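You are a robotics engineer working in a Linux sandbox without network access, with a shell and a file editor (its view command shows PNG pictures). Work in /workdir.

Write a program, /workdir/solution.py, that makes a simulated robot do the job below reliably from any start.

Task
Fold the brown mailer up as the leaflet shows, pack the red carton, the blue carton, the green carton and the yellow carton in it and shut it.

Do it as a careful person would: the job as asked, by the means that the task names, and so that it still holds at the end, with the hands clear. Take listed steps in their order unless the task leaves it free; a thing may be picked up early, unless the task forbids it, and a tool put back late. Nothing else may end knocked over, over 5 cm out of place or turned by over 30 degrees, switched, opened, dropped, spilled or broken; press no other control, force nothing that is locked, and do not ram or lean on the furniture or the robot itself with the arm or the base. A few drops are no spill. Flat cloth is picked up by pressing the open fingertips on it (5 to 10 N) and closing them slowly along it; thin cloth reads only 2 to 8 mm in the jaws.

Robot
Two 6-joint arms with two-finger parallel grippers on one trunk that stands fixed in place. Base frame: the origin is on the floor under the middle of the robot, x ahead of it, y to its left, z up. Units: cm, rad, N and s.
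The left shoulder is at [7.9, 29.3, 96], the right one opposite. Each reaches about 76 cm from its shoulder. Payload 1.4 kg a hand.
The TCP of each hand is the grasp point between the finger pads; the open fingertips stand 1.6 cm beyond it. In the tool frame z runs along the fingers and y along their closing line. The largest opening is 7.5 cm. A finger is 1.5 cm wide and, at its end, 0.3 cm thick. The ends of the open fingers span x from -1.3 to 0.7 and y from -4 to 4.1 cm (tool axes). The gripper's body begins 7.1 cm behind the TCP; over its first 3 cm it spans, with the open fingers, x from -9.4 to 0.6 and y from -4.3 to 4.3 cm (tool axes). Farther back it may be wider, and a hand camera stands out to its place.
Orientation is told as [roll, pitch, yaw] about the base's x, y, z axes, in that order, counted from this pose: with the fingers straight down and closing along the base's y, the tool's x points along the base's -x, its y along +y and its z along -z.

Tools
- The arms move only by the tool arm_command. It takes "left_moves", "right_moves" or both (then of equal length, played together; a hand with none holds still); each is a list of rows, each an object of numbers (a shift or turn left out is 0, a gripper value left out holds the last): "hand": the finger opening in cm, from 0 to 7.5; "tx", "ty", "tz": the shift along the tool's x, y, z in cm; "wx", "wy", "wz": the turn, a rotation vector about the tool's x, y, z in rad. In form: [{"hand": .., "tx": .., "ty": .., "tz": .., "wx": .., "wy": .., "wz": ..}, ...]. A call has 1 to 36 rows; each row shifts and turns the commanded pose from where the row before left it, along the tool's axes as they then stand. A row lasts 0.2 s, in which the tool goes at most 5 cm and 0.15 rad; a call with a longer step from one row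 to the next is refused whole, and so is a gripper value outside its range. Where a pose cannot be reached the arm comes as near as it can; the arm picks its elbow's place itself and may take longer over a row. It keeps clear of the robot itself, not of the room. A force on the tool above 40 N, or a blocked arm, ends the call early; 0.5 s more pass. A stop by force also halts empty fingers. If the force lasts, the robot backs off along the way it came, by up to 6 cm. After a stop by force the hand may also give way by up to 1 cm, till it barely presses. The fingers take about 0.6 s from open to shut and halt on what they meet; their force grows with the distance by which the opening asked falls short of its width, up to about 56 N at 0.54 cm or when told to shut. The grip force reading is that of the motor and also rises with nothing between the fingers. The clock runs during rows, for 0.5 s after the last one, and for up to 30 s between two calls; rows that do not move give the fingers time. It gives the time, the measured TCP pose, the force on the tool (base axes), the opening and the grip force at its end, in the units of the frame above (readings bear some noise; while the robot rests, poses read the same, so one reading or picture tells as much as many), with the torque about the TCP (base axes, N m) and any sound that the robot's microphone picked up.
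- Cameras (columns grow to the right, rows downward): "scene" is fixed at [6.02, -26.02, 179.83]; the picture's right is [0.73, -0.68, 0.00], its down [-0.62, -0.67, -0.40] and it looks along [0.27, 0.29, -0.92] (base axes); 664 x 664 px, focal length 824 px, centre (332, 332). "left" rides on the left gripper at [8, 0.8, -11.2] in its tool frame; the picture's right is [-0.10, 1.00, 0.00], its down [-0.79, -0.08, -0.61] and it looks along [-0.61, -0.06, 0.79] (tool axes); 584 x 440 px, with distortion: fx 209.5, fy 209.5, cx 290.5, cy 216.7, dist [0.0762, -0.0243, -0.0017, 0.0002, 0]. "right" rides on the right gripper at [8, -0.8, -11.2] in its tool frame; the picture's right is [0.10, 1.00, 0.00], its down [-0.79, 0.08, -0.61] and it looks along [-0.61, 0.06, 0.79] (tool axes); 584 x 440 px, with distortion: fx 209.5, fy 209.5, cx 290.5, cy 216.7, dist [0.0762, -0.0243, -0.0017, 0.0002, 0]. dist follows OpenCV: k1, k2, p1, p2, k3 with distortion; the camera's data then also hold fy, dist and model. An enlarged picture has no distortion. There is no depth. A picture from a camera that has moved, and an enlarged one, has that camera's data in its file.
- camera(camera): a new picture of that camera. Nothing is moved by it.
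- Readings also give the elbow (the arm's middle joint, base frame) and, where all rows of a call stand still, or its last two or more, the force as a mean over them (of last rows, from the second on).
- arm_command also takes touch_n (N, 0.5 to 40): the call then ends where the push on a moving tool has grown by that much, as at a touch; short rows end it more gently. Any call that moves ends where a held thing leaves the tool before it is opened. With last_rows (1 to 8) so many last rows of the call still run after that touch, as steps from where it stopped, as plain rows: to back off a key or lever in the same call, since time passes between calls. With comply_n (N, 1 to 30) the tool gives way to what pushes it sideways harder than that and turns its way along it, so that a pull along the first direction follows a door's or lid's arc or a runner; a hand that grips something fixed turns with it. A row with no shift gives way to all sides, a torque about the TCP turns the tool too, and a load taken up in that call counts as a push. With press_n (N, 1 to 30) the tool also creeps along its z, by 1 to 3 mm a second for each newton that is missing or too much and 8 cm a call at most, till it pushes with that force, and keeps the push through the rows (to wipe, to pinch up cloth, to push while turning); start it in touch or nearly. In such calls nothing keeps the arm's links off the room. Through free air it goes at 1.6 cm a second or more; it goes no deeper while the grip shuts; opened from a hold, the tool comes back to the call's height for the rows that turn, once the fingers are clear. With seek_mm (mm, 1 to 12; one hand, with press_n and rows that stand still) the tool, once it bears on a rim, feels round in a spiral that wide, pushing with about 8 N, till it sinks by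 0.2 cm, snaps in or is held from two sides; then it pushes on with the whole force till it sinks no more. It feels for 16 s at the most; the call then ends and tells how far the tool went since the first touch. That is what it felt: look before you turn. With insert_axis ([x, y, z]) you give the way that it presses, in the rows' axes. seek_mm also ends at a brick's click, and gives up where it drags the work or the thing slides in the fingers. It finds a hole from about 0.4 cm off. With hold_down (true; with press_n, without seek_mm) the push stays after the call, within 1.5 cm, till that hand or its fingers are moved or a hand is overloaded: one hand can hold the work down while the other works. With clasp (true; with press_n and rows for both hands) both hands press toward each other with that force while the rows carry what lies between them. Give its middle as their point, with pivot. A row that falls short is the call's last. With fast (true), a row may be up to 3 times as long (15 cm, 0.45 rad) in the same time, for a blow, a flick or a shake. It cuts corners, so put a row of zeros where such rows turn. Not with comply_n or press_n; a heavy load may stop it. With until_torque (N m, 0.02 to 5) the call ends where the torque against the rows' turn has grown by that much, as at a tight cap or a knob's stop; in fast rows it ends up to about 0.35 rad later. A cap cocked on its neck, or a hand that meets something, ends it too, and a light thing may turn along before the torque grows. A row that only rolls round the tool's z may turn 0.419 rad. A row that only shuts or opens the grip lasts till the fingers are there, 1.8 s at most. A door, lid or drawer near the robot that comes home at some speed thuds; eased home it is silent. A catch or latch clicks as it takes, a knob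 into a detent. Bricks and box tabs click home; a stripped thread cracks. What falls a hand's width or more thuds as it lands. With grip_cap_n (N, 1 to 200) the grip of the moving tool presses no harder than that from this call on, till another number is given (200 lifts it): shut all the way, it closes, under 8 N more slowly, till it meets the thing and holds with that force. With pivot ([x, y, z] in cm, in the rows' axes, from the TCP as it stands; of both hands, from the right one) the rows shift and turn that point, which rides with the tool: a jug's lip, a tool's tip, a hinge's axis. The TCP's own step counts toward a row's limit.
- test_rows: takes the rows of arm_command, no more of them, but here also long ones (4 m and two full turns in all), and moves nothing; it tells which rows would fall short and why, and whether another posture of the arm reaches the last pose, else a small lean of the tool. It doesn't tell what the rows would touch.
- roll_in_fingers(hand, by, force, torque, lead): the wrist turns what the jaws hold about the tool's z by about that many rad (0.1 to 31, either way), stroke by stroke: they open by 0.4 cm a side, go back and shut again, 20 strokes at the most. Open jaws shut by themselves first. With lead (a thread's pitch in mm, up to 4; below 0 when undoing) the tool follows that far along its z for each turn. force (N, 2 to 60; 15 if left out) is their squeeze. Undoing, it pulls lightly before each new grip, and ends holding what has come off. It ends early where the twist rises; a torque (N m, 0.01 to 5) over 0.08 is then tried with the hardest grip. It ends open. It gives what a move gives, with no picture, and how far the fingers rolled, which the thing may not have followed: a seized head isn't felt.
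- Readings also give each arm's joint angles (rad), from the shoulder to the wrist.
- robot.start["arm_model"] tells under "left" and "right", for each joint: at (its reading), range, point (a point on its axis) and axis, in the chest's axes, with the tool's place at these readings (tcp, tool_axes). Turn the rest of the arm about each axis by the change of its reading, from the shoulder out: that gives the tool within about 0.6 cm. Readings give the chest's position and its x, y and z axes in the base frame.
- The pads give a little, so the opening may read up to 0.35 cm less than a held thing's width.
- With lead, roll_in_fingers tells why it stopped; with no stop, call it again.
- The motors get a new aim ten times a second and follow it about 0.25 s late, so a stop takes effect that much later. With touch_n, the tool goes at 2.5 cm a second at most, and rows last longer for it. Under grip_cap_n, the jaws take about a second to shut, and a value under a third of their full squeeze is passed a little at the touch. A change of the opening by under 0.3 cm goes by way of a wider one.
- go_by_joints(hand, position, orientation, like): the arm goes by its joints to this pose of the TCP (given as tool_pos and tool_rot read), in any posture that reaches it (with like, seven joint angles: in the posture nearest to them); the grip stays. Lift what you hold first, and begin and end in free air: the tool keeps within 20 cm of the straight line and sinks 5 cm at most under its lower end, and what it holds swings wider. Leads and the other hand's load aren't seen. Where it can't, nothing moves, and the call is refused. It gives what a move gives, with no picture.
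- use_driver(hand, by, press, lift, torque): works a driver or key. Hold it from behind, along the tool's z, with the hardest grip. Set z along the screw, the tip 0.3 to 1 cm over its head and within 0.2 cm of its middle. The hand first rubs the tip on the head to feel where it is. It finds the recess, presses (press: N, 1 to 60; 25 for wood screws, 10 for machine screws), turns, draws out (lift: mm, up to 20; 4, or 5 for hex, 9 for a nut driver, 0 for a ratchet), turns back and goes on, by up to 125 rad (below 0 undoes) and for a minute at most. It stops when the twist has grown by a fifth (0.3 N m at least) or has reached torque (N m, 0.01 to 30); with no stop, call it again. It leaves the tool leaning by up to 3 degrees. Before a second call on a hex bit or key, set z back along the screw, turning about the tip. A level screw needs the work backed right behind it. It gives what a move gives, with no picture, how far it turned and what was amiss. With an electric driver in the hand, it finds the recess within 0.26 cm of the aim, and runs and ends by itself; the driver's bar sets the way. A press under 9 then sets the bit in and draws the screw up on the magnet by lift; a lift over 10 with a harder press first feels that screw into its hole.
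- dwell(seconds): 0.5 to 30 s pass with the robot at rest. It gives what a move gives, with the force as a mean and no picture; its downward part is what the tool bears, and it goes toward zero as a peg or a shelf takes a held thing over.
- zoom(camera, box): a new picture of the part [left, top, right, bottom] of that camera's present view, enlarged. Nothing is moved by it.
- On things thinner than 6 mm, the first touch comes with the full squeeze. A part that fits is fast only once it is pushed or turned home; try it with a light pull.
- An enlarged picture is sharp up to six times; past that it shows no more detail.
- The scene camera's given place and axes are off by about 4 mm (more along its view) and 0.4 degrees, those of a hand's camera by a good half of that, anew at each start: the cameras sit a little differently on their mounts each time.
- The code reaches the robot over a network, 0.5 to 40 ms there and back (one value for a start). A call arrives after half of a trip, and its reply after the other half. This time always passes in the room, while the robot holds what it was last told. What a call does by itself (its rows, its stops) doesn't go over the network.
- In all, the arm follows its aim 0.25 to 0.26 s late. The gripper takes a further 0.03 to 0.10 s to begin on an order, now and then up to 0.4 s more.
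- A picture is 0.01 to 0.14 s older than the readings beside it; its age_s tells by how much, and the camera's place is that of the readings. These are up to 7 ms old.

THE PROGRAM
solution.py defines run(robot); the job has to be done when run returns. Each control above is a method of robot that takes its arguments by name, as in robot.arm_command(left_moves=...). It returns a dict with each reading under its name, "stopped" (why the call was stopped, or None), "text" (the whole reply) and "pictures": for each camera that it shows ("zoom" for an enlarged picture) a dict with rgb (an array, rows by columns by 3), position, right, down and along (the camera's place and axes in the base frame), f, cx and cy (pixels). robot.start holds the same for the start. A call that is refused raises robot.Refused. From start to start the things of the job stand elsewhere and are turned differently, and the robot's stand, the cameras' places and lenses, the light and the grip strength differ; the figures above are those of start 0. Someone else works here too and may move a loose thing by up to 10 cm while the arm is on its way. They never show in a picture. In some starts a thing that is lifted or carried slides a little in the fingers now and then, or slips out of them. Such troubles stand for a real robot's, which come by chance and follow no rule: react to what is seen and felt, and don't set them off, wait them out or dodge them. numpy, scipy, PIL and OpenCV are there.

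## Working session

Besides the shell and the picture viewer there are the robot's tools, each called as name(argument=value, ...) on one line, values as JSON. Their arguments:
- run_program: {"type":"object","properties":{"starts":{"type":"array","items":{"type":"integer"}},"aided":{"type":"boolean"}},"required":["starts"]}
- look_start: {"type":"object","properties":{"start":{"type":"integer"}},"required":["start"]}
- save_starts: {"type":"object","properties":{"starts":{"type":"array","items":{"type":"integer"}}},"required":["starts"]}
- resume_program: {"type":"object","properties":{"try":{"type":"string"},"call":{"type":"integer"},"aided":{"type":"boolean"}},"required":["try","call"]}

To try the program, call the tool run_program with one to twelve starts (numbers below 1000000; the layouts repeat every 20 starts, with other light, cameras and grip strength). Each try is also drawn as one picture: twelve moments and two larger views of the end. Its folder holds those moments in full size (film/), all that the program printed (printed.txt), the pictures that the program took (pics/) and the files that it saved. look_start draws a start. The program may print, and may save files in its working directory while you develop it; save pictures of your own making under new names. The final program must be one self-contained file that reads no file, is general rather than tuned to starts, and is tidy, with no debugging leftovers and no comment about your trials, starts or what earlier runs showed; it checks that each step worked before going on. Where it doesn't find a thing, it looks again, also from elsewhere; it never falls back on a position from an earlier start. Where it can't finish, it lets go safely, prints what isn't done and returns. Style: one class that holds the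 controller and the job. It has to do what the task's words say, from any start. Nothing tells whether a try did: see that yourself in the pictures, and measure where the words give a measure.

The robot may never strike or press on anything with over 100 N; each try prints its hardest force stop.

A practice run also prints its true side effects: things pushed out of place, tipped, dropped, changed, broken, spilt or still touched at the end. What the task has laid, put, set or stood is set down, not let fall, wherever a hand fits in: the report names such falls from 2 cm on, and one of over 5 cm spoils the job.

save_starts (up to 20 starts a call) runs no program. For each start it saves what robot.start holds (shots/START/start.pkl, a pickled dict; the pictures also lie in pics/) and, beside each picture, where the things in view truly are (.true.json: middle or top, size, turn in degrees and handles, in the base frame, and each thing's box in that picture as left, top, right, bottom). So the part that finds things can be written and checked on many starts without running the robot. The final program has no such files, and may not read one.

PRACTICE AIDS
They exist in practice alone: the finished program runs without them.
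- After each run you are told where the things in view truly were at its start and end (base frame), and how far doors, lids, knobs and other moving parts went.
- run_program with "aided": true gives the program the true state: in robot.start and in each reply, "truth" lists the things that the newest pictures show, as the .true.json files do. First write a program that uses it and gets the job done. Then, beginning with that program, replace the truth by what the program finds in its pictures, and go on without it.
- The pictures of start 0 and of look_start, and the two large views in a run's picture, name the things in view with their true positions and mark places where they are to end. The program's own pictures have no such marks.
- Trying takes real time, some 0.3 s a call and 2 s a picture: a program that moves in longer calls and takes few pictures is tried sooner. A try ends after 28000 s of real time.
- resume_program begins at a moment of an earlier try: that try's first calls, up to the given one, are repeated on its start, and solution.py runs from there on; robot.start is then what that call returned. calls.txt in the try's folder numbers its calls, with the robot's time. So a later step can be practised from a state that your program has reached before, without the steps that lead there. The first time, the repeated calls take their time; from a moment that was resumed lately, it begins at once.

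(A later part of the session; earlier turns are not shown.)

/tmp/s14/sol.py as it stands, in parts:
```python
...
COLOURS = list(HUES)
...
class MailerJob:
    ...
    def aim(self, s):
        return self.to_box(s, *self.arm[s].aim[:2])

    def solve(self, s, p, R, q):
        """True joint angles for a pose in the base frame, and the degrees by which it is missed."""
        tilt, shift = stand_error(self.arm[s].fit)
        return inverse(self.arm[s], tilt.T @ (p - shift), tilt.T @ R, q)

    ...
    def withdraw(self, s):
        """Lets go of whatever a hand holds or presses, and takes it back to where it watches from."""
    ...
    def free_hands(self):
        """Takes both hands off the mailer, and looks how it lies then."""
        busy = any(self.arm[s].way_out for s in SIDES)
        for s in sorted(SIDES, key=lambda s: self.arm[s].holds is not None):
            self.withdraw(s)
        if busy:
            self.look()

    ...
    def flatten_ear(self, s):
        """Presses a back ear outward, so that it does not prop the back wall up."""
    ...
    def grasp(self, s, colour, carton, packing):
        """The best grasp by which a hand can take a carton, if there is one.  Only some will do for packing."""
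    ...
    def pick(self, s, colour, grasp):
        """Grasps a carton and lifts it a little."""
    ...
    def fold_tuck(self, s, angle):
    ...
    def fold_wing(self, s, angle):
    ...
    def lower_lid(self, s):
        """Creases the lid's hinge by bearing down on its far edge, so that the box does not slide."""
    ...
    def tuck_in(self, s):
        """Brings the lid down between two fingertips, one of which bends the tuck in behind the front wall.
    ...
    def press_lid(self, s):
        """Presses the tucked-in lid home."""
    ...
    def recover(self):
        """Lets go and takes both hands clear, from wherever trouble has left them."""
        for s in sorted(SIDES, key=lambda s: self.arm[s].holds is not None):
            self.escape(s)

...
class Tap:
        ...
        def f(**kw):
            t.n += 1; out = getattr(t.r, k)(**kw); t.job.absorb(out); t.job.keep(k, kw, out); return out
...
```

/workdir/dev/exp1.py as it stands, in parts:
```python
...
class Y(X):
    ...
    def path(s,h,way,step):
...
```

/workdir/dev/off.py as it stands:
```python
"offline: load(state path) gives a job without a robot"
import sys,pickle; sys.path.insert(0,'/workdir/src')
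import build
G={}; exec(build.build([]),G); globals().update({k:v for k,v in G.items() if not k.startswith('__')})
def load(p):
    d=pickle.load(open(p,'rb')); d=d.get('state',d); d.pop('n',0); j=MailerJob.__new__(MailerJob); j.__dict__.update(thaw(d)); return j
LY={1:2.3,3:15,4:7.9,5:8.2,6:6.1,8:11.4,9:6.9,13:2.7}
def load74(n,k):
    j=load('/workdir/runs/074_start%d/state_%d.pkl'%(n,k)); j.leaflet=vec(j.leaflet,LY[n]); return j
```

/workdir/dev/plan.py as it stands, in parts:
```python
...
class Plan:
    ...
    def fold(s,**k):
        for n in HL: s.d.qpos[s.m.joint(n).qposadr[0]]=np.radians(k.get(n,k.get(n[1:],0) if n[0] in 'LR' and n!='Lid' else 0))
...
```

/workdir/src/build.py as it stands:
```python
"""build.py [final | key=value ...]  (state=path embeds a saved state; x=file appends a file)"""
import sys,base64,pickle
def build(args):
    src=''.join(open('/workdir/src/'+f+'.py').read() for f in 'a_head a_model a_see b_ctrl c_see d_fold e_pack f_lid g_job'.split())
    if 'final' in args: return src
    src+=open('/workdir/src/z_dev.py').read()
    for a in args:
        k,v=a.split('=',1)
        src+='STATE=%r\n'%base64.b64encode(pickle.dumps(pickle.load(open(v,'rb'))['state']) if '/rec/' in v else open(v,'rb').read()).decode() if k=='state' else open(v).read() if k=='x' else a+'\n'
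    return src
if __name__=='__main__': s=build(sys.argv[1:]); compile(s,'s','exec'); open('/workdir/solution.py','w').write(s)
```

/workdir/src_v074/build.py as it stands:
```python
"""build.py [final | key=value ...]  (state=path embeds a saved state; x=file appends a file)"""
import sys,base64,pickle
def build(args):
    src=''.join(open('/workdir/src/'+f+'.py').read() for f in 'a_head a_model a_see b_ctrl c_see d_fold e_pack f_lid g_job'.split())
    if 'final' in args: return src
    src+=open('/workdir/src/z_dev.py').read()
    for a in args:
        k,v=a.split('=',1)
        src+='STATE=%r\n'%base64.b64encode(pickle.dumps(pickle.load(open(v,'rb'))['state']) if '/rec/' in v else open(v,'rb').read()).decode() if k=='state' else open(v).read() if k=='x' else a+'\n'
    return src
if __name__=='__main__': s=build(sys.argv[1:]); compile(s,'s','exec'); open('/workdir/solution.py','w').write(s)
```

```bash
cd /workdir && cat >> dev/off.py <<'EOF'
def stub(j,verbose=False):
    j.play=lambda rows,o:(None,0); j.tip=lambda s:j.aim(s).p; j.look=lambda *a:None; j.width=lambda s:0.25 if j.arm[s].holds not in COLOURS else 3; j.anchor=lambda s:None
    mv=j.move
    def move(ways,**k):
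        mv(ways,**k); s=list(ways)[0]; f=sys._getframe(1)
        while f.f_code.co_name in('go','settle'): f=f.f_back
        if verbose and f.f_code.co_name!='withdraw': print(f.f_code.co_name,s,j.aim(s).p.round(1),round(j.arm[s].aim.grip,1),round(j.solve(s,*j.arm[s].aim[:2],j.arm[s].q)[1]))
    j.move=move; return j
EOF
cat > /tmp/o7.py <<'EOF'
import sys; sys.path.insert(0,'/workdir/dev')
from off import *
j=stub(load74(6,7)); j.fold_tuck(1,96); j.withdraw(1); j.fold_wing(1,163); j.recover()
j=stub(load74(6,8),1); j.lower_lid(1); j.withdraw(1)
j=stub(load74(6,8)); j.fold['lid']=33; j.tuck_in(1); j.recover(); j.press_lid(1)
j=stub(load74(8,2),1); j.fold['back']=29; j.fold['back ear',-1]=43; j.flatten_ear(-1)
j=stub(load74(6,6)); j.see_carton=lambda s,c,b:(0,b); j.width=lambda s:3; j.free_hands(); j.pick(-1,'blue',j.grasp(-1,'blue',j.cartons['blue'],True)); j.recover()
EOF
python3 /tmp/o7.py && python3 src/build.py TRUTH=False GUARD=False
```

```text
approach 1 [ 4.4 -1.5 19.3] 4.2 10
lower_lid 1 [ 4.7 -1.5 15.3] 1.9 12
lower_lid 1 [ 1.  -1.5 14.4] 1.9 0
lower_lid 1 [-3.5 -1.5 10.4] 1.9 0
lower_lid 1 [-2.5 -1.5 11.8] 1.9 0
approach 1 [ 0.  16.8  3.8] 0 0
press_down 1 [ 0.  16.8  0.3] 0 0
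approach -1 [5.4 9.2 9.3] 0 0
flatten_ear -1 [ 7.1 12.1  1.2] 0 0
```

run_program(starts=[0,2,7,10,11,12,14,15,16,17,18,19], aided=true)

```text
start 0: the program ran to its end; ended at 1018 s after 665 calls; force stops 0; side effects: none; picture: runs/076_start0/film.png
truly, at the start (base frame, cm): brown mailer middle [23.4, 1.6, 74.1], turned -111.0 degrees; red carton middle [45.8, 15.9, 75.0], turned -175.0 degrees; brown mailer inside top [23.8, 1.4, 74.3], turned -111.0 degrees; blue carton middle [39.7, -17.5, 75.0], turned -94.0 degrees; green carton middle [49.7, 22.9, 75.0], turned 155.0 degrees; yellow carton middle [50.1, -17.6, 75.0], turned -53.0 degrees; brown mailer left inner wall middle [29.8, 18.1, 74.1], turned to -0.0 degrees (shut 90.0, open 0.0); brown mailer left wall top middle [28.7, 15.3, 74.1], turned to -0.0 degrees (shut 90.0, open 0.0); brown mailer left back ear middle [34.5, 8.8, 74.1], turned to 0.0 degrees (shut 90.0, open 0.0); brown mailer left outer wall middle [27.6, 12.4, 74.1], turned to -0.0 degrees (shut 90.0, open 0.0); brown mailer left lid wing middle [41.6, 4.9, 74.1], turned to 0.0 degrees (shut 90.0, open 0.0); brown mailer left front ear middle [20.1, 14.4, 74.1], turned to -0.0 degrees (shut 90.0, open 0.0); brown mailer back wall middle [30.8, -1.3, 74.1], turned to -0.0 degrees (shut 90.0, open 0.0); brown mailer lid middle [38.0, -4.1, 74.1], turned to -0.0 degrees (shut 90.0, open 0.0); brown mailer front wall middle [16.1, 4.4, 74.1], turned to 0.0 degrees (shut 90.0, open 0.0); mailer leaflet middle [62.2, 2.5, 88.5], turned -90.0 degrees
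truly, at the end (base frame, cm): brown mailer middle [38.0, -0.1, 74.1], turned -87.0 degrees; brown mailer inside top [38.4, -0.1, 74.3], turned -87.0 degrees; blue carton middle [36.8, -3.5, 75.3], turned 94.0 degrees; yellow carton middle [41.5, -3.3, 75.3], turned -86.0 degrees; brown mailer right wall top middle [38.4, -8.6, 79.7], turned to 80.5 degrees (shut 90.0, open 0.0); brown mailer left wall top middle [37.6, 8.4, 79.7], turned to 81.1 degrees (shut 90.0, open 0.0); brown mailer right outer wall middle [38.4, -9.0, 76.9], turned to 89.6 degrees (shut 90.0, open 0.0); brown mailer right front ear middle [35.3, -8.8, 76.9], turned to 89.4 degrees (shut 90.0, open 0.0); brown mailer left outer wall middle [37.6, 8.7, 76.9], turned to 89.5 degrees (shut 90.0, open 0.0); brown mailer right inner wall middle [38.4, -8.3, 77.1], turned to 98.6 degrees (shut 90.0, open 0.0); brown mailer left back ear middle [40.5, 8.5, 76.7], turned to 89.5 degrees (shut 90.0, open 0.0); brown mailer right lid wing middle [38.4, -7.6, 77.4], turned to 95.3 degrees (shut 90.0, open 0.0); brown mailer left inner wall middle [37.6, 8.0, 77.1], turned to 98.1 degrees (shut 90.0, open 0.0); brown mailer right back ear middle [41.3, -8.5, 76.7], turned to 89.5 degrees (shut 90.0, open 0.0); brown mailer left front ear middle [34.5, 8.2, 76.9], turned to 89.4 degrees (shut 90.0, open 0.0); brown mailer left lid wing middle [37.7, 7.5, 77.4], turned to 93.0 degrees (shut 90.0, open 0.0)
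truly, parts that move: brown mailer left inner wall turns from 90 (shut) to 0 (open) degrees: -0 at the start, -0 to 110.4 on the way, 98.1 at the end; brown mailer left wall top turns from 90 (shut) to 0 (open) degrees: -0 at the start, -0 to 98.6 on the way, 81.1 at the end; brown mailer left back ear turns from 90 (shut) to 0 (open) degrees: 0 at the start, -9.9 to 143.5 on the way, 89.5 at the end; brown mailer left outer wall turns from 90 (shut) to 0 (open) degrees: -0 at the start, -0 to 90.5 on the way, 89.5 at the end; brown mailer left lid wing turns from 90 (shut) to 0 (open) degrees: 0 at the start, 0 to 162.2 on the way, 93 at the end; brown mailer left front ear turns from 90 (shut) to 0 (open) degrees: -0 at the start, -27.8 to 146.7 on the way, 89.4 at the end; brown mailer back wall turns from 90 (shut) to 0 (open) degrees: -0 at the start, -0.1 to 151.2 on the way, 91.4 at the end; brown mailer lid turns from 90 (shut) to 0 (open) degrees: -0 at the start, -2.8 to 91.3 on the way, 91.3 at the end

start 2: the program ran to its end; ended at 954 s after 617 calls; force stops 0; side effects: none; picture: runs/076_start2/film.png
truly, at the start (base frame, cm): brown mailer middle [39.9, 1.2, 74.1], turned -101.0 degrees; red carton middle [65.7, 11.1, 75.0], turned -68.0 degrees; brown mailer inside top [40.3, 1.2, 74.3], turned -101.0 degrees; blue carton middle [55.6, -19.8, 75.0], turned -169.0 degrees; green carton middle [53.4, 17.8, 75.0], turned 142.0 degrees; yellow carton middle [64.8, -20.6, 75.0], turned -136.0 degrees; brown mailer left front ear middle [34.3, 13.2, 74.1], turned to -0.0 degrees (shut 90.0, open 0.0); brown mailer front wall middle [32.2, 2.7, 74.1], turned to 0.0 degrees (shut 90.0, open 0.0); brown mailer left outer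 wall middle [42.1, 12.6, 74.1], turned to -0.0 degrees (shut 90.0, open 0.0); brown mailer left wall top middle [42.6, 15.7, 74.1], turned to -0.0 degrees (shut 90.0, open 0.0); brown mailer left inner wall middle [43.2, 18.6, 74.1], turned to -0.0 degrees (shut 90.0, open 0.0); brown mailer right front ear middle [30.3, -7.9, 74.1], turned to -0.0 degrees (shut 90.0, open 0.0); brown mailer right inner wall middle [36.7, -16.1, 74.1], turned to -0.0 degrees (shut 90.0, open 0.0); brown mailer right wall top middle [37.2, -13.2, 74.1], turned to -0.0 degrees (shut 90.0, open 0.0); brown mailer right outer wall middle [37.8, -10.2, 74.1], turned to -0.0 degrees (shut 90.0, open 0.0); brown mailer left back ear middle [49.5, 10.4, 74.1], turned to 0.0 degrees (shut 90.0, open 0.0)
truly, at the end (base frame, cm): brown mailer middle [38.3, -0.4, 74.1], turned -87.0 degrees; red carton middle [36.5, 3.0, 75.3], turned 92.0 degrees; brown mailer inside top [38.7, -0.4, 74.3], turned -87.0 degrees; blue carton middle [41.8, -3.4, 75.3], turned -87.0 degrees; green carton middle [41.3, 3.0, 75.3], turned 90.0 degrees; yellow carton middle [37.2, -3.8, 75.3], turned -87.0 degrees; brown mailer right wall top middle [38.8, -8.9, 79.7], turned to 80.7 degrees (shut 90.0, open 0.0); brown mailer left wall top middle [37.9, 8.1, 79.7], turned to 80.6 degrees (shut 90.0, open 0.0); brown mailer right outer wall middle [38.8, -9.2, 76.9], turned to 89.6 degrees (shut 90.0, open 0.0); brown mailer right front ear middle [35.6, -9.1, 76.9], turned to 89.4 degrees (shut 90.0, open 0.0); brown mailer right inner wall middle [38.7, -8.5, 77.1], turned to 98.5 degrees (shut 90.0, open 0.0); brown mailer left outer wall middle [37.9, 8.4, 76.9], turned to 89.6 degrees (shut 90.0, open 0.0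); brown mailer right lid wing middle [38.8, -8.0, 77.4], turned to 93.3 degrees (shut 90.0, open 0.0); brown mailer right back ear middle [41.6, -8.8, 76.7], turned to 89.5 degrees (shut 90.0, open 0.0); brown mailer left inner wall middle [38.0, 7.7, 77.1], turned to 98.6 degrees (shut 90.0, open 0.0); brown mailer left back ear middle [40.8, 8.2, 76.7], turned to 89.5 degrees (shut 90.0, open 0.0)
truly, parts that move: brown mailer left front ear turns from 90 (shut) to 0 (open) degrees: -0 at the start, -29.4 to 147.8 on the way, 89.4 at the end; brown mailer front wall turns from 90 (shut) to 0 (open) degrees: 0 at the start, 0 to 148.9 on the way, 85.6 at the end; brown mailer left outer wall turns from 90 (shut) to 0 (open) degrees: -0 at the start, -0 to 90.5 on the way, 89.6 at the end; brown mailer left wall top turns from 90 (shut) to 0 (open) degrees: -0 at the start, -0 to 98.7 on the way, 80.6 at the end; brown mailer left inner wall turns from 90 (shut) to 0 (open) degrees: -0 at the start, -0 to 110.6 on the way, 98.6 at the end; brown mailer right front ear turns from 90 (shut) to 0 (open) degrees: -0 at the start, -29.4 to 149.8 on the way, 89.4 at the end; brown mailer right inner wall turns from 90 (shut) to 0 (open) degrees: -0 at the start, -0 to 111.5 on the way, 98.5 at the end; brown mailer right wall top turns from 90 (shut) to 0 (open) degrees: -0 at the start, -1 to 98.1 on the way, 80.7 at the end

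start 7: the program ran to its end; ended at 1180 s after 805 calls; force stops 0; side effects: none; picture: runs/076_start7/film.png
truly, at the start (base frame, cm): brown mailer middle [33.9, -9.4, 74.1], turned -103.0 degrees; red carton middle [32.7, 15.1, 75.0], turned 103.0 degrees; brown mailer inside top [34.3, -9.5, 74.3], turned -103.0 degrees; blue carton middle [39.7, -30.4, 75.0], turned 135.0 degrees; green carton middle [54.3, 12.8, 75.0], turned 170.0 degrees; yellow carton middle [51.2, -30.7, 75.0], turned 10.0 degrees; brown mailer left front ear middle [28.8, 2.8, 74.1], turned to -0.0 degrees (shut 90.0, open 0.0); brown mailer left outer wall middle [36.5, 1.9, 74.1], turned to -0.0 degrees (shut 90.0, open 0.0); brown mailer left wall top middle [37.2, 4.9, 74.1], turned to -0.0 degrees (shut 90.0, open 0.0); brown mailer left inner wall middle [37.9, 7.9, 74.1], turned to -0.0 degrees (shut 90.0, open 0.0); brown mailer front wall middle [26.2, -7.6, 74.1], turned to 0.0 degrees (shut 90.0, open 0.0); brown mailer left back ear middle [43.9, -0.7, 74.1], turned to 0.0 degrees (shut 90.0, open 0.0); brown mailer back wall middle [41.6, -11.2, 74.1], turned to -0.0 degrees (shut 90.0, open 0.0); brown mailer right front ear middle [23.9, -18.1, 74.1], turned to -0.0 degrees (shut 90.0, open 0.0); brown mailer left lid wing middle [51.4, -3.5, 74.1], turned to 0.0 degrees (shut 90.0, open 0.0); brown mailer right outer wall middle [31.3, -20.7, 74.1], turned to -0.0 degrees (shut 90.0, open 0.0)
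truly, at the end (base frame, cm): brown mailer middle [26.8, -0.4, 74.1], turned -125.0 degrees; red carton middle [31.6, 0.8, 75.3], turned 53.0 degrees; brown mailer inside top [27.1, -0.6, 74.3], turned -125.0 degrees; blue carton middle [27.6, -5.0, 75.3], turned -125.0 degrees; green carton middle [27.6, 3.9, 75.3], turned 54.0 degrees; yellow carton middle [23.4, -2.6, 75.3], turned 59.0 degrees; brown mailer left lid wing middle [31.0, 5.9, 81.1], turned to 94.7 degrees (shut 90.0, open 0.0); brown mailer left wall top middle [31.7, 6.5, 79.7], turned to 81.3 degrees (shut 90.0, open 0.0); brown mailer left front ear middle [29.3, 8.2, 76.8], turned to 89.4 degrees (shut 90.0, open 0.0); brown mailer left outer wall middle [31.9, 6.8, 76.9], turned to 89.6 degrees (shut 90.0, open 0.0); brown mailer left inner wall middle [31.5, 6.2, 77.1], turned to 97.9 degrees (shut 90.0, open 0.0); brown mailer right back ear middle [24.2, -9.0, 76.7], turned to 89.5 degrees (shut 90.0, open 0.0); brown mailer right wall top middle [21.9, -7.4, 79.7], turned to 81.1 degrees (shut 90.0, open 0.0); brown mailer right lid wing middle [22.2, -6.5, 81.1], turned to 92.3 degrees (shut 90.0, open 0.0); brown mailer left back ear middle [34.0, 4.9, 76.7], turned to 89.5 degrees (shut 90.0, open 0.0); brown mailer tuck flap middle [22.5, 2.6, 85.0], turned to 51.1 degrees (shut 90.0, open 0.0)
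truly, parts that move: brown mailer left front ear turns from 90 (shut) to 0 (open) degrees: -0 at the start, -33.3 to 145.7 on the way, 89.4 at the end; brown mailer left outer wall turns from 90 (shut) to 0 (open) degrees: -0 at the start, -0.3 to 90.5 on the way, 89.6 at the end; brown mailer left wall top turns from 90 (shut) to 0 (open) degrees: -0 at the start, -1 to 98.1 on the way, 81.3 at the end; brown mailer left inner wall turns from 90 (shut) to 0 (open) degrees: -0 at the start, -0 to 109.5 on the way, 97.9 at the end; brown mailer front wall turns from 90 (shut) to 0 (open) degrees: 0 at the start, 0 to 149.9 on the way, 89.2 at the end; brown mailer left back ear turns from 90 (shut) to 0 (open) degrees: 0 at the start, -54.4 to 143.2 on the way, 89.5 at the end; brown mailer back wall turns from 90 (shut) to 0 (open) degrees: -0 at the start, -0 to 155.3 on the way, 91.4 at the end; brown mailer right front ear turns from 90 (shut) to 0 (open) degrees: -0 at the start, -33.3 to 143.4 on the way, 89.4 at the end

start 10: the program ran to its end; ended at 969 s after 611 calls; force stops 0; side effects: none; picture: runs/076_start10/film.png
truly, at the start (base frame, cm): brown mailer middle [41.6, 9.3, 74.1], turned -115.0 degrees; red carton middle [54.9, 30.6, 75.0], turned 147.0 degrees; brown mailer inside top [41.9, 9.1, 74.3], turned -115.0 degrees; blue carton middle [47.2, -12.3, 75.0], turned 166.0 degrees; green carton middle [58.8, 19.8, 75.0], turned -65.0 degrees; yellow carton middle [61.2, -12.1, 75.0], turned -148.0 degrees; brown mailer left front ear middle [39.0, 22.3, 74.1], turned to -0.0 degrees (shut 90.0, open 0.0); brown mailer left inner wall middle [48.9, 25.4, 74.1], turned to -0.0 degrees (shut 90.0, open 0.0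); brown mailer left wall top middle [47.7, 22.6, 74.1], turned to -0.0 degrees (shut 90.0, open 0.0); brown mailer left outer wall middle [46.4, 19.8, 74.1], turned to -0.0 degrees (shut 90.0, open 0.0)
truly, at the end (base frame, cm): brown mailer middle [37.5, 2.2, 74.1], turned -90.0 degrees; red carton middle [54.9, 30.6, 75.0], turned 147.0 degrees; brown mailer inside top [37.9, 2.2, 74.3], turned -90.0 degrees; blue carton middle [48.4, -12.6, 75.0], turned 168.0 degrees; green carton middle [61.1, 18.2, 75.0], turned -70.0 degrees; yellow carton middle [61.2, -12.1, 75.0], turned -148.0 degrees; brown mailer left lid wing middle [42.9, 11.9, 84.7], turned to 0.1 degrees (shut 90.0, open 0.0); brown mailer right lid wing middle [43.0, -7.5, 84.7], turned to -0.1 degrees (shut 90.0, open 0.0); brown mailer left wall top middle [37.5, 10.7, 79.7], turned to 88.8 degrees (shut 90.0, open 0.0); brown mailer right wall top middle [37.5, -6.3, 79.7], turned to 81.0 degrees (shut 90.0, open 0.0); brown mailer left outer wall middle [37.5, 11.1, 76.9], turned to 89.5 degrees (shut 90.0, open 0.0); brown mailer right outer wall middle [37.5, -6.6, 76.9], turned to 89.5 degrees (shut 90.0, open 0.0); brown mailer left front ear middle [34.4, 10.7, 76.9], turned to 89.4 degrees (shut 90.0, open 0.0); brown mailer left inner wall middle [37.5, 10.4, 77.0], turned to 90.5 degrees (shut 90.0, open 0.0); brown mailer left back ear middle [40.5, 10.7, 76.8], turned to 89.4 degrees (shut 90.0, open 0.0); brown mailer right inner wall middle [37.5, -5.9, 77.1], turned to 98.1 degrees (shut 90.0, open 0.0)
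truly, parts that move: brown mailer left front ear turns from 90 (shut) to 0 (open) degrees: -0 at the start, -52 to 142.4 on the way, 89.4 at the end; brown mailer left inner wall turns from 90 (shut) to 0 (open) degrees: -0 at the start, -0 to 110.1 on the way, 90.5 at the end; brown mailer left wall top turns from 90 (shut) to 0 (open) degrees: -0 at the start, -0 to 98.6 on the way, 88.8 at the end; brown mailer left outer wall turns from 90 (shut) to 0 (open) degrees: -0 at the start, -0 to 90.5 on the way, 89.5 at the end; brown mailer front wall turns from 90 (shut) to 0 (open) degrees: 0 at the start, 0 to 154.6 on the way, 85.8 at the end; brown mailer left back ear turns from 90 (shut) to 0 (open) degrees: 0 at the start, -20 to 139.4 on the way, 89.4 at the end; brown mailer back wall turns from 90 (shut) to 0 (open) degrees: -0 at the start, -0.1 to 151.7 on the way, 88.5 at the end; brown mailer left lid wing turns from 90 (shut) to 0 (open) degrees: 0 at the start, 0 to 0.3 on the way, 0.1 at the end

start 11: the program ran to its end; ended at 755 s after 856 calls; force stops 0; side effects: none; picture: runs/076_start11/film.png
truly, at the start (base frame, cm): brown mailer middle [43.8, 0.8, 74.1], turned -76.0 degrees; red carton middle [52.0, 22.7, 75.0], turned -72.0 degrees; brown mailer inside top [44.1, 0.9, 74.3], turned -76.0 degrees; blue carton middle [36.7, -21.5, 75.0], turned -22.0 degrees; green carton middle [61.3, 21.0, 75.0], turned -130.0 degrees; yellow carton middle [59.0, -12.7, 75.0], turned -166.0 degrees; brown mailer left inner wall middle [39.5, 18.0, 74.1], turned to -0.0 degrees (shut 90.0, open 0.0); brown mailer left wall top middle [40.2, 15.1, 74.1], turned to -0.0 degrees (shut 90.0, open 0.0); brown mailer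 left outer wall middle [41.0, 12.1, 74.1], turned to -0.0 degrees (shut 90.0, open 0.0); brown mailer left front ear middle [33.6, 9.3, 74.1], turned to -0.0 degrees (shut 90.0, open 0.0); brown mailer left back ear middle [48.7, 13.1, 74.1], turned to 0.0 degrees (shut 90.0, open 0.0); brown mailer right front ear middle [38.8, -11.5, 74.1], turned to -0.0 degrees (shut 90.0, open 0.0); brown mailer front wall middle [36.1, -1.1, 74.1], turned to 0.0 degrees (shut 90.0, open 0.0); brown mailer left lid wing middle [56.7, 14.0, 74.1], turned to 0.0 degrees (shut 90.0, open 0.0); brown mailer back wall middle [51.4, 2.7, 74.1], turned to -0.0 degrees (shut 90.0, open 0.0); brown mailer right outer wall middle [46.5, -10.5, 74.1], turned to -0.0 degrees (shut 90.0, open 0.0)
truly, at the end (base frame, cm): brown mailer middle [39.7, 3.2, 74.1], turned -91.0 degrees; red carton middle [52.0, 22.7, 75.0], turned -72.0 degrees; brown mailer inside top [40.1, 3.2, 74.3], turned -91.0 degrees; blue carton middle [36.2, -18.9, 75.0], turned -21.0 degrees; green carton middle [61.3, 21.0, 75.0], turned -130.0 degrees; yellow carton middle [61.5, -11.2, 75.0], turned -155.0 degrees; brown mailer left lid wing middle [45.6, 12.9, 84.7], turned to 0.1 degrees (shut 90.0, open 0.0); brown mailer right lid wing middle [45.3, -6.5, 84.7], turned to 1.1 degrees (shut 90.0, open 0.0); brown mailer left wall top middle [39.8, 11.8, 79.7], turned to 80.5 degrees (shut 90.0, open 0.0); brown mailer right wall top middle [39.6, -5.3, 79.7], turned to 80.1 degrees (shut 90.0, open 0.0); brown mailer left outer wall middle [39.8, 12.1, 76.9], turned to 89.5 degrees (shut 90.0, open 0.0); brown mailer left front ear middle [36.8, 11.8, 76.9], turned to 89.4 degrees (shut 90.0, open 0.0); brown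 mailer left inner wall middle [39.8, 11.4, 77.1], turned to 98.6 degrees (shut 90.0, open 0.0); brown mailer left back ear middle [42.9, 11.7, 76.9], turned to 89.4 degrees (shut 90.0, open 0.0); brown mailer right outer wall middle [39.6, -5.6, 76.9], turned to 89.5 degrees (shut 90.0, open 0.0); brown mailer right inner wall middle [39.7, -4.9, 77.1], turned to 99.0 degrees (shut 90.0, open 0.0)
truly, parts that move: brown mailer left inner wall turns from 90 (shut) to 0 (open) degrees: -0 at the start, -0 to 108.5 on the way, 98.6 at the end; brown mailer left wall top turns from 90 (shut) to 0 (open) degrees: -0 at the start, -0 to 98.9 on the way, 80.5 at the end; brown mailer left outer wall turns from 90 (shut) to 0 (open) degrees: -0 at the start, -0.1 to 90.5 on the way, 89.5 at the end; brown mailer left front ear turns from 90 (shut) to 0 (open) degrees: -0 at the start, -69.5 to 147.4 on the way, 89.4 at the end; brown mailer left back ear turns from 90 (shut) to 0 (open) degrees: 0 at the start, -60 to 140.2 on the way, 89.4 at the end; brown mailer right front ear turns from 90 (shut) to 0 (open) degrees: -0 at the start, -69.5 to 143.7 on the way, 89.4 at the end; brown mailer front wall turns from 90 (shut) to 0 (open) degrees: 0 at the start, 0 to 160.2 on the way, 87.6 at the end; brown mailer left lid wing turns from 90 (shut) to 0 (open) degrees: 0 at the start, 0 to 0.2 on the way, 0.1 at the end

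start 12: the program ran to its end; ended at 1018 s after 701 calls; force stops 0; side effects: none; picture: runs/076_start12/film.png
truly, at the start (base frame, cm): brown mailer middle [27.7, 10.7, 74.1], turned -103.0 degrees; red carton middle [42.8, 28.2, 75.0], turned 33.0 degrees; brown mailer inside top [28.1, 10.6, 74.3], turned -103.0 degrees; blue carton middle [36.8, -13.5, 75.0], turned -172.0 degrees; green carton middle [55.4, 18.9, 75.0], turned 92.0 degrees; yellow carton middle [51.9, -12.0, 75.0], turned 164.0 degrees; brown mailer right back ear middle [32.8, -1.6, 74.1], turned to 0.0 degrees (shut 90.0, open 0.0); brown mailer right inner wall middle [23.7, -6.5, 74.1], turned to -0.0 degrees (shut 90.0, open 0.0); brown mailer right wall top middle [24.3, -3.6, 74.1], turned to -0.0 degrees (shut 90.0, open 0.0); brown mailer right outer wall middle [25.1, -0.6, 74.1], turned to -0.0 degrees (shut 90.0, open 0.0); brown mailer right lid wing middle [40.8, -2.4, 74.1], turned to 0.0 degrees (shut 90.0, open 0.0); brown mailer left outer wall middle [30.4, 22.0, 74.1], turned to -0.0 degrees (shut 90.0, open 0.0); brown mailer left front ear middle [22.6, 22.9, 74.1], turned to -0.0 degrees (shut 90.0, open 0.0); brown mailer left wall top middle [31.1, 25.0, 74.1], turned to -0.0 degrees (shut 90.0, open 0.0); brown mailer right front ear middle [17.7, 2.0, 74.1], turned to -0.0 degrees (shut 90.0, open 0.0); brown mailer left inner wall middle [31.8, 27.9, 74.1], turned to -0.0 degrees (shut 90.0, open 0.0)
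truly, at the end (base frame, cm): brown mailer middle [38.9, 1.7, 74.1], turned -87.0 degrees; red carton middle [41.8, 5.3, 75.3], turned -90.0 degrees; brown mailer inside top [39.3, 1.7, 74.3], turned -87.0 degrees; blue carton middle [42.4, -1.3, 75.3], turned -87.0 degrees; green carton middle [37.2, 5.3, 75.3], turned 93.0 degrees; yellow carton middle [37.6, -1.4, 75.3], turned -87.0 degrees; brown mailer right wall top middle [39.3, -6.8, 79.7], turned to 80.8 degrees (shut 90.0, open 0.0); brown mailer left wall top middle [38.4, 10.2, 79.7], turned to 81.2 degrees (shut 90.0, open 0.0); brown mailer right outer wall middle [39.3, -7.1, 76.9], turned to 89.5 degrees (shut 90.0, open 0.0); brown mailer right front ear middle [36.2, -6.9, 76.9], turned to 89.4 degrees (shut 90.0, open 0.0); brown mailer left outer wall middle [38.4, 10.6, 76.9], turned to 89.5 degrees (shut 90.0, open 0.0); brown mailer right inner wall middle [39.3, -6.4, 77.1], turned to 98.3 degrees (shut 90.0, open 0.0); brown mailer right lid wing middle [39.4, -5.9, 77.4], turned to 91.2 degrees (shut 90.0, open 0.0); brown mailer right back ear middle [42.2, -6.6, 76.7], turned to 89.4 degrees (shut 90.0, open 0.0); brown mailer left back ear middle [41.3, 10.4, 76.7], turned to 89.4 degrees (shut 90.0, open 0.0); brown mailer left inner wall middle [38.4, 9.8, 77.1], turned to 98.0 degrees (shut 90.0, open 0.0)
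truly, parts that move: brown mailer right back ear turns from 90 (shut) to 0 (open) degrees: 0 at the start, -50.1 to 143.2 on the way, 89.4 at the end; brown mailer right inner wall turns from 90 (shut) to 0 (open) degrees: -0 at the start, -0 to 111.3 on the way, 98.3 at the end; brown mailer right wall top turns from 90 (shut) to 0 (open) degrees: -0 at the start, -0.9 to 98.9 on the way, 80.8 at the end; brown mailer right outer wall turns from 90 (shut) to 0 (open) degrees: -0 at the start, -0.5 to 90.5 on the way, 89.5 at the end; brown mailer right lid wing turns from 90 (shut) to 0 (open) degrees: 0 at the start, 0 to 160.9 on the way, 91.2 at the end; brown mailer left outer wall turns from 90 (shut) to 0 (open) degrees: -0 at the start, -0 to 90.5 on the way, 89.5 at the end; brown mailer left front ear turns from 90 (shut) to 0 (open) degrees: -0 at the start, -33.5 to 142.1 on the way, 89.4 at the end; brown mailer left wall top turns from 90 (shut) to 0 (open) degrees: -0 at the start, -0 to 99.2 on the way, 81.2 at the end

start 14: the program ran to its end; ended at 1193 s after 791 calls; force stops 0; side effects: none; picture: runs/076_start14/film.png
truly, at the start (base frame, cm): brown mailer middle [33.5, 0.3, 74.1], turned -83.0 degrees; red carton middle [50.5, 20.3, 75.0], turned -134.0 degrees; brown mailer inside top [33.9, 0.3, 74.3], turned -83.0 degrees; blue carton middle [49.8, -21.6, 75.0], turned 89.0 degrees; green carton middle [58.0, 20.4, 75.0], turned 83.0 degrees; yellow carton middle [55.6, -16.1, 75.0], turned -110.0 degrees; brown mailer right inner wall middle [35.6, -17.3, 74.1], turned to -0.0 degrees (shut 90.0, open 0.0); brown mailer left inner wall middle [31.3, 17.8, 74.1], turned to -0.0 degrees (shut 90.0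, open 0.0); brown mailer right wall top middle [35.3, -14.3, 74.1], turned to -0.0 degrees (shut 90.0, open 0.0); brown mailer right front ear middle [27.1, -11.3, 74.1], turned to -0.0 degrees (shut 90.0, open 0.0); brown mailer left wall top middle [31.7, 14.8, 74.1], turned to -0.0 degrees (shut 90.0, open 0.0); brown mailer right outer wall middle [34.9, -11.3, 74.1], turned to -0.0 degrees (shut 90.0, open 0.0)
truly, at the end (base frame, cm): brown mailer middle [27.8, 2.2, 74.1], turned -123.0 degrees; red carton middle [32.6, 3.5, 75.3], turned 57.0 degrees; brown mailer inside top [28.1, 2.0, 74.3], turned -123.0 degrees; blue carton middle [28.6, -2.6, 75.3], turned 58.0 degrees; green carton middle [29.2, 6.3, 75.3], turned 54.0 degrees; yellow carton middle [25.0, -0.2, 75.3], turned -120.0 degrees; brown mailer left lid wing middle [31.8, 8.7, 81.0], turned to 92.0 degrees (shut 90.0, open 0.0); brown mailer left wall top middle [32.5, 9.3, 79.7], turned to 81.1 degrees (shut 90.0, open 0.0); brown mailer left front ear middle [30.0, 11.0, 76.8], turned to 89.4 degrees (shut 90.0, open 0.0); brown mailer left outer wall middle [32.7, 9.6, 76.9], turned to 89.6 degrees (shut 90.0, open 0.0); brown mailer left inner wall middle [32.3, 9.0, 77.1], turned to 98.1 degrees (shut 90.0, open 0.0); brown mailer right back ear middle [25.5, -6.5, 76.7], turned to 89.5 degrees (shut 90.0, open 0.0); brown mailer right wall top middle [23.1, -4.9, 79.7], turned to 80.8 degrees (shut 90.0, open 0.0); brown mailer right lid wing middle [23.4, -4.1, 81.0], turned to 91.6 degrees (shut 90.0, open 0.0); brown mailer left back ear middle [34.8, 7.8, 76.7], turned to 89.5 degrees (shut 90.0, open 0.0); brown mailer tuck flap middle [23.3, 5.1, 85.0], turned to 49.9 degrees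 (shut 90.0, open 0.0)
truly, parts that move: brown mailer right inner wall turns from 90 (shut) to 0 (open) degrees: -0 at the start, -0 to 110.6 on the way, 98.3 at the end; brown mailer left inner wall turns from 90 (shut) to 0 (open) degrees: -0 at the start, -0 to 110.9 on the way, 98.1 at the end; brown mailer right wall top turns from 90 (shut) to 0 (open) degrees: -0 at the start, -0.9 to 98.6 on the way, 80.8 at the end; brown mailer right front ear turns from 90 (shut) to 0 (open) degrees: -0 at the start, -31 to 146.7 on the way, 89.4 at the end; brown mailer left wall top turns from 90 (shut) to 0 (open) degrees: -0 at the start, -0 to 98.1 on the way, 81.1 at the end; brown mailer right outer wall turns from 90 (shut) to 0 (open) degrees: -0 at the start, -0.1 to 90.5 on the way, 89.6 at the end; brown mailer left outer wall turns from 90 (shut) to 0 (open) degrees: -0 at the start, -0 to 90.5 on the way, 89.6 at the end; brown mailer left front ear turns from 90 (shut) to 0 (open) degrees: -0 at the start, -31 to 146 on the way, 89.4 at the end

start 15: the program ran to its end; ended at 1208 s after 799 calls; force stops 0; side effects: none; picture: runs/076_start15/film.png
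truly, at the start (base frame, cm): brown mailer middle [32.4, 8.0, 74.1], turned -105.0 degrees; red carton middle [56.8, 20.3, 75.0], turned 4.0 degrees; brown mailer inside top [32.8, 7.9, 74.3], turned -105.0 degrees; blue carton middle [61.2, -17.2, 75.0], turned -6.0 degrees; green carton middle [50.7, 29.9, 75.0], turned -166.0 degrees; yellow carton middle [58.9, -8.9, 75.0], turned 172.0 degrees; brown mailer left outer wall middle [35.3, 19.2, 74.1], turned to -0.0 degrees (shut 90.0, open 0.0); brown mailer left wall top middle [36.1, 22.2, 74.1], turned to -0.0 degrees (shut 90.0, open 0.0); brown mailer left inner wall middle [36.8, 25.1, 74.1], turned to -0.0 degrees (shut 90.0, open 0.0); brown mailer left front ear middle [27.6, 20.3, 74.1], turned to -0.0 degrees (shut 90.0, open 0.0); brown mailer left back ear middle [42.6, 16.4, 74.1], turned to 0.0 degrees (shut 90.0, open 0.0); brown mailer front wall middle [24.8, 10.0, 74.1], turned to 0.0 degrees (shut 90.0, open 0.0); brown mailer back wall middle [40.1, 6.0, 74.1], turned to -0.0 degrees (shut 90.0, open 0.0); brown mailer left lid wing middle [50.0, 13.4, 74.1], turned to 0.0 degrees (shut 90.0, open 0.0); brown mailer lid middle [47.5, 4.1, 74.1], turned to -0.0 degrees (shut 90.0, open 0.0); brown mailer right front ear middle [22.2, -0.4, 74.1], turned to -0.0 degrees (shut 90.0, open 0.0)
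truly, at the end (base frame, cm): brown mailer middle [28.2, -0.1, 74.1], turned -111.0 degrees; red carton middle [28.5, 4.0, 75.3], turned -111.0 degrees; brown mailer inside top [28.6, -0.2, 74.3], turned -111.0 degrees; blue carton middle [30.1, -4.5, 75.3], turned 70.0 degrees; green carton middle [32.6, 2.2, 75.3], turned 70.0 degrees; yellow carton middle [25.9, -3.0, 75.3], turned -107.0 degrees; brown mailer left wall top middle [31.2, 7.9, 79.7], turned to 80.9 degrees (shut 90.0, open 0.0); brown mailer left lid wing middle [30.7, 7.1, 81.0], turned to 94.1 degrees (shut 90.0, open 0.0); brown mailer left front ear middle [28.5, 8.9, 76.8], turned to 89.4 degrees (shut 90.0, open 0.0); brown mailer right wall top middle [25.2, -8.0, 79.7], turned to 80.5 degrees (shut 90.0, open 0.0); brown mailer right lid wing middle [25.4, -7.1, 81.0], turned to 93.4 degrees (shut 90.0, open 0.0); brown mailer right back ear middle [27.9, -9.0, 76.7], turned to 89.5 degrees (shut 90.0, open 0.0); brown mailer left outer wall middle [31.3, 8.2, 76.9], turned to 89.6 degrees (shut 90.0, open 0.0); brown mailer left inner wall middle [31.1, 7.6, 77.1], turned to 98.3 degrees (shut 90.0, open 0.0); brown mailer right outer wall middle [25.1, -8.4, 76.9], turned to 89.6 degrees (shut 90.0, open 0.0); brown mailer right inner wall middle [25.4, -7.7, 77.1], turned to 98.7 degrees (shut 90.0, open 0.0)
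truly, parts that move: brown mailer left outer wall turns from 90 (shut) to 0 (open) degrees: -0 at the start, -0.5 to 90.5 on the way, 89.6 at the end; brown mailer left wall top turns from 90 (shut) to 0 (open) degrees: -0 at the start, -0.9 to 98.4 on the way, 80.9 at the end; brown mailer left inner wall turns from 90 (shut) to 0 (open) degrees: -0 at the start, -0 to 110.2 on the way, 98.3 at the end; brown mailer left front ear turns from 90 (shut) to 0 (open) degrees: -0 at the start, -31.7 to 145.1 on the way, 89.4 at the end; brown mailer left back ear turns from 90 (shut) to 0 (open) degrees: 0 at the start, -60.5 to 143 on the way, 89.5 at the end; brown mailer front wall turns from 90 (shut) to 0 (open) degrees: 0 at the start, 0 to 149.6 on the way, 89.1 at the end; brown mailer back wall turns from 90 (shut) to 0 (open) degrees: -0 at the start, -0 to 156.8 on the way, 91.4 at the end; brown mailer left lid wing turns from 90 (shut) to 0 (open) degrees: 0 at the start, 0 to 164.3 on the way, 94.1 at the end

start 16: the program ran to its end; ended at 1003 s after 648 calls; force stops 1, the hardest at 40 N; side effects: none; picture: runs/076_start16/film.png
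truly, at the start (base frame, cm): brown mailer middle [33.6, -13.1, 74.1], turned -75.0 degrees; red carton middle [60.9, -0.1, 75.0], turned -74.0 degrees; brown mailer inside top [34.0, -13.0, 74.3], turned -75.0 degrees; blue carton middle [50.7, -31.8, 75.0], turned 146.0 degrees; green carton middle [50.4, 14.0, 75.0], turned 139.0 degrees; yellow carton middle [56.0, -25.2, 75.0], turned 179.0 degrees; brown mailer right front ear middle [28.9, -25.4, 74.1], turned to -0.0 degrees (shut 90.0, open 0.0); brown mailer right outer wall middle [36.6, -24.3, 74.1], turned to -0.0 degrees (shut 90.0, open 0.0); brown mailer right wall top middle [37.4, -27.3, 74.1], turned to -0.0 degrees (shut 90.0, open 0.0); brown mailer right inner wall middle [38.2, -30.2, 74.1], turned to -0.0 degrees (shut 90.0, open 0.0); brown mailer front wall middle [26.0, -15.1, 74.1], turned to 0.0 degrees (shut 90.0, open 0.0); brown mailer right back ear middle [43.9, -21.4, 74.1], turned to 0.0 degrees (shut 90.0, open 0.0); brown mailer back wall middle [41.3, -11.0, 74.1], turned to -0.0 degrees (shut 90.0, open 0.0); brown mailer left front ear middle [23.3, -4.7, 74.1], turned to -0.0 degrees (shut 90.0, open 0.0); brown mailer right lid wing middle [51.3, -18.4, 74.1], turned to 0.0 degrees (shut 90.0, open 0.0); brown mailer left outer wall middle [30.6, -1.9, 74.1], turned to -0.0 degrees (shut 90.0, open 0.0)
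truly, at the end (base frame, cm): brown mailer middle [38.6, -0.4, 74.1], turned -94.0 degrees; red carton middle [37.5, 3.0, 75.3], turned -94.0 degrees; brown mailer inside top [39.0, -0.4, 74.3], turned -94.0 degrees; blue carton middle [41.5, -4.2, 75.3], turned -96.0 degrees; green carton middle [42.2, 2.6, 75.3], turned 86.0 degrees; yellow carton middle [36.9, -3.6, 75.3], turned -95.0 degrees; brown mailer left wall top middle [39.2, 8.1, 79.7], turned to 80.6 degrees (shut 90.0, open 0.0); brown mailer right wall top middle [38.1, -8.9, 79.7], turned to 80.6 degrees (shut 90.0, open 0.0); brown mailer left outer wall middle [39.2, 8.4, 76.9], turned to 89.6 degrees (shut 90.0, open 0.0); brown mailer left front ear middle [36.0, 8.3, 77.0], turned to 89.4 degrees (shut 90.0, open 0.0); brown mailer right outer wall middle [38.1, -9.3, 76.9], turned to 89.6 degrees (shut 90.0, open 0.0); brown mailer left inner wall middle [39.1, 7.7, 77.1], turned to 98.5 degrees (shut 90.0, open 0.0); brown mailer right back ear middle [41.0, -9.1, 76.7], turned to 89.5 degrees (shut 90.0, open 0.0); brown mailer left lid wing middle [39.2, 7.1, 77.4], turned to 93.9 degrees (shut 90.0, open 0.0); brown mailer right inner wall middle [38.1, -8.5, 77.1], turned to 98.5 degrees (shut 90.0, open 0.0); brown mailer left back ear middle [42.0, 7.9, 76.7], turned to 89.5 degrees (shut 90.0, open 0.0)
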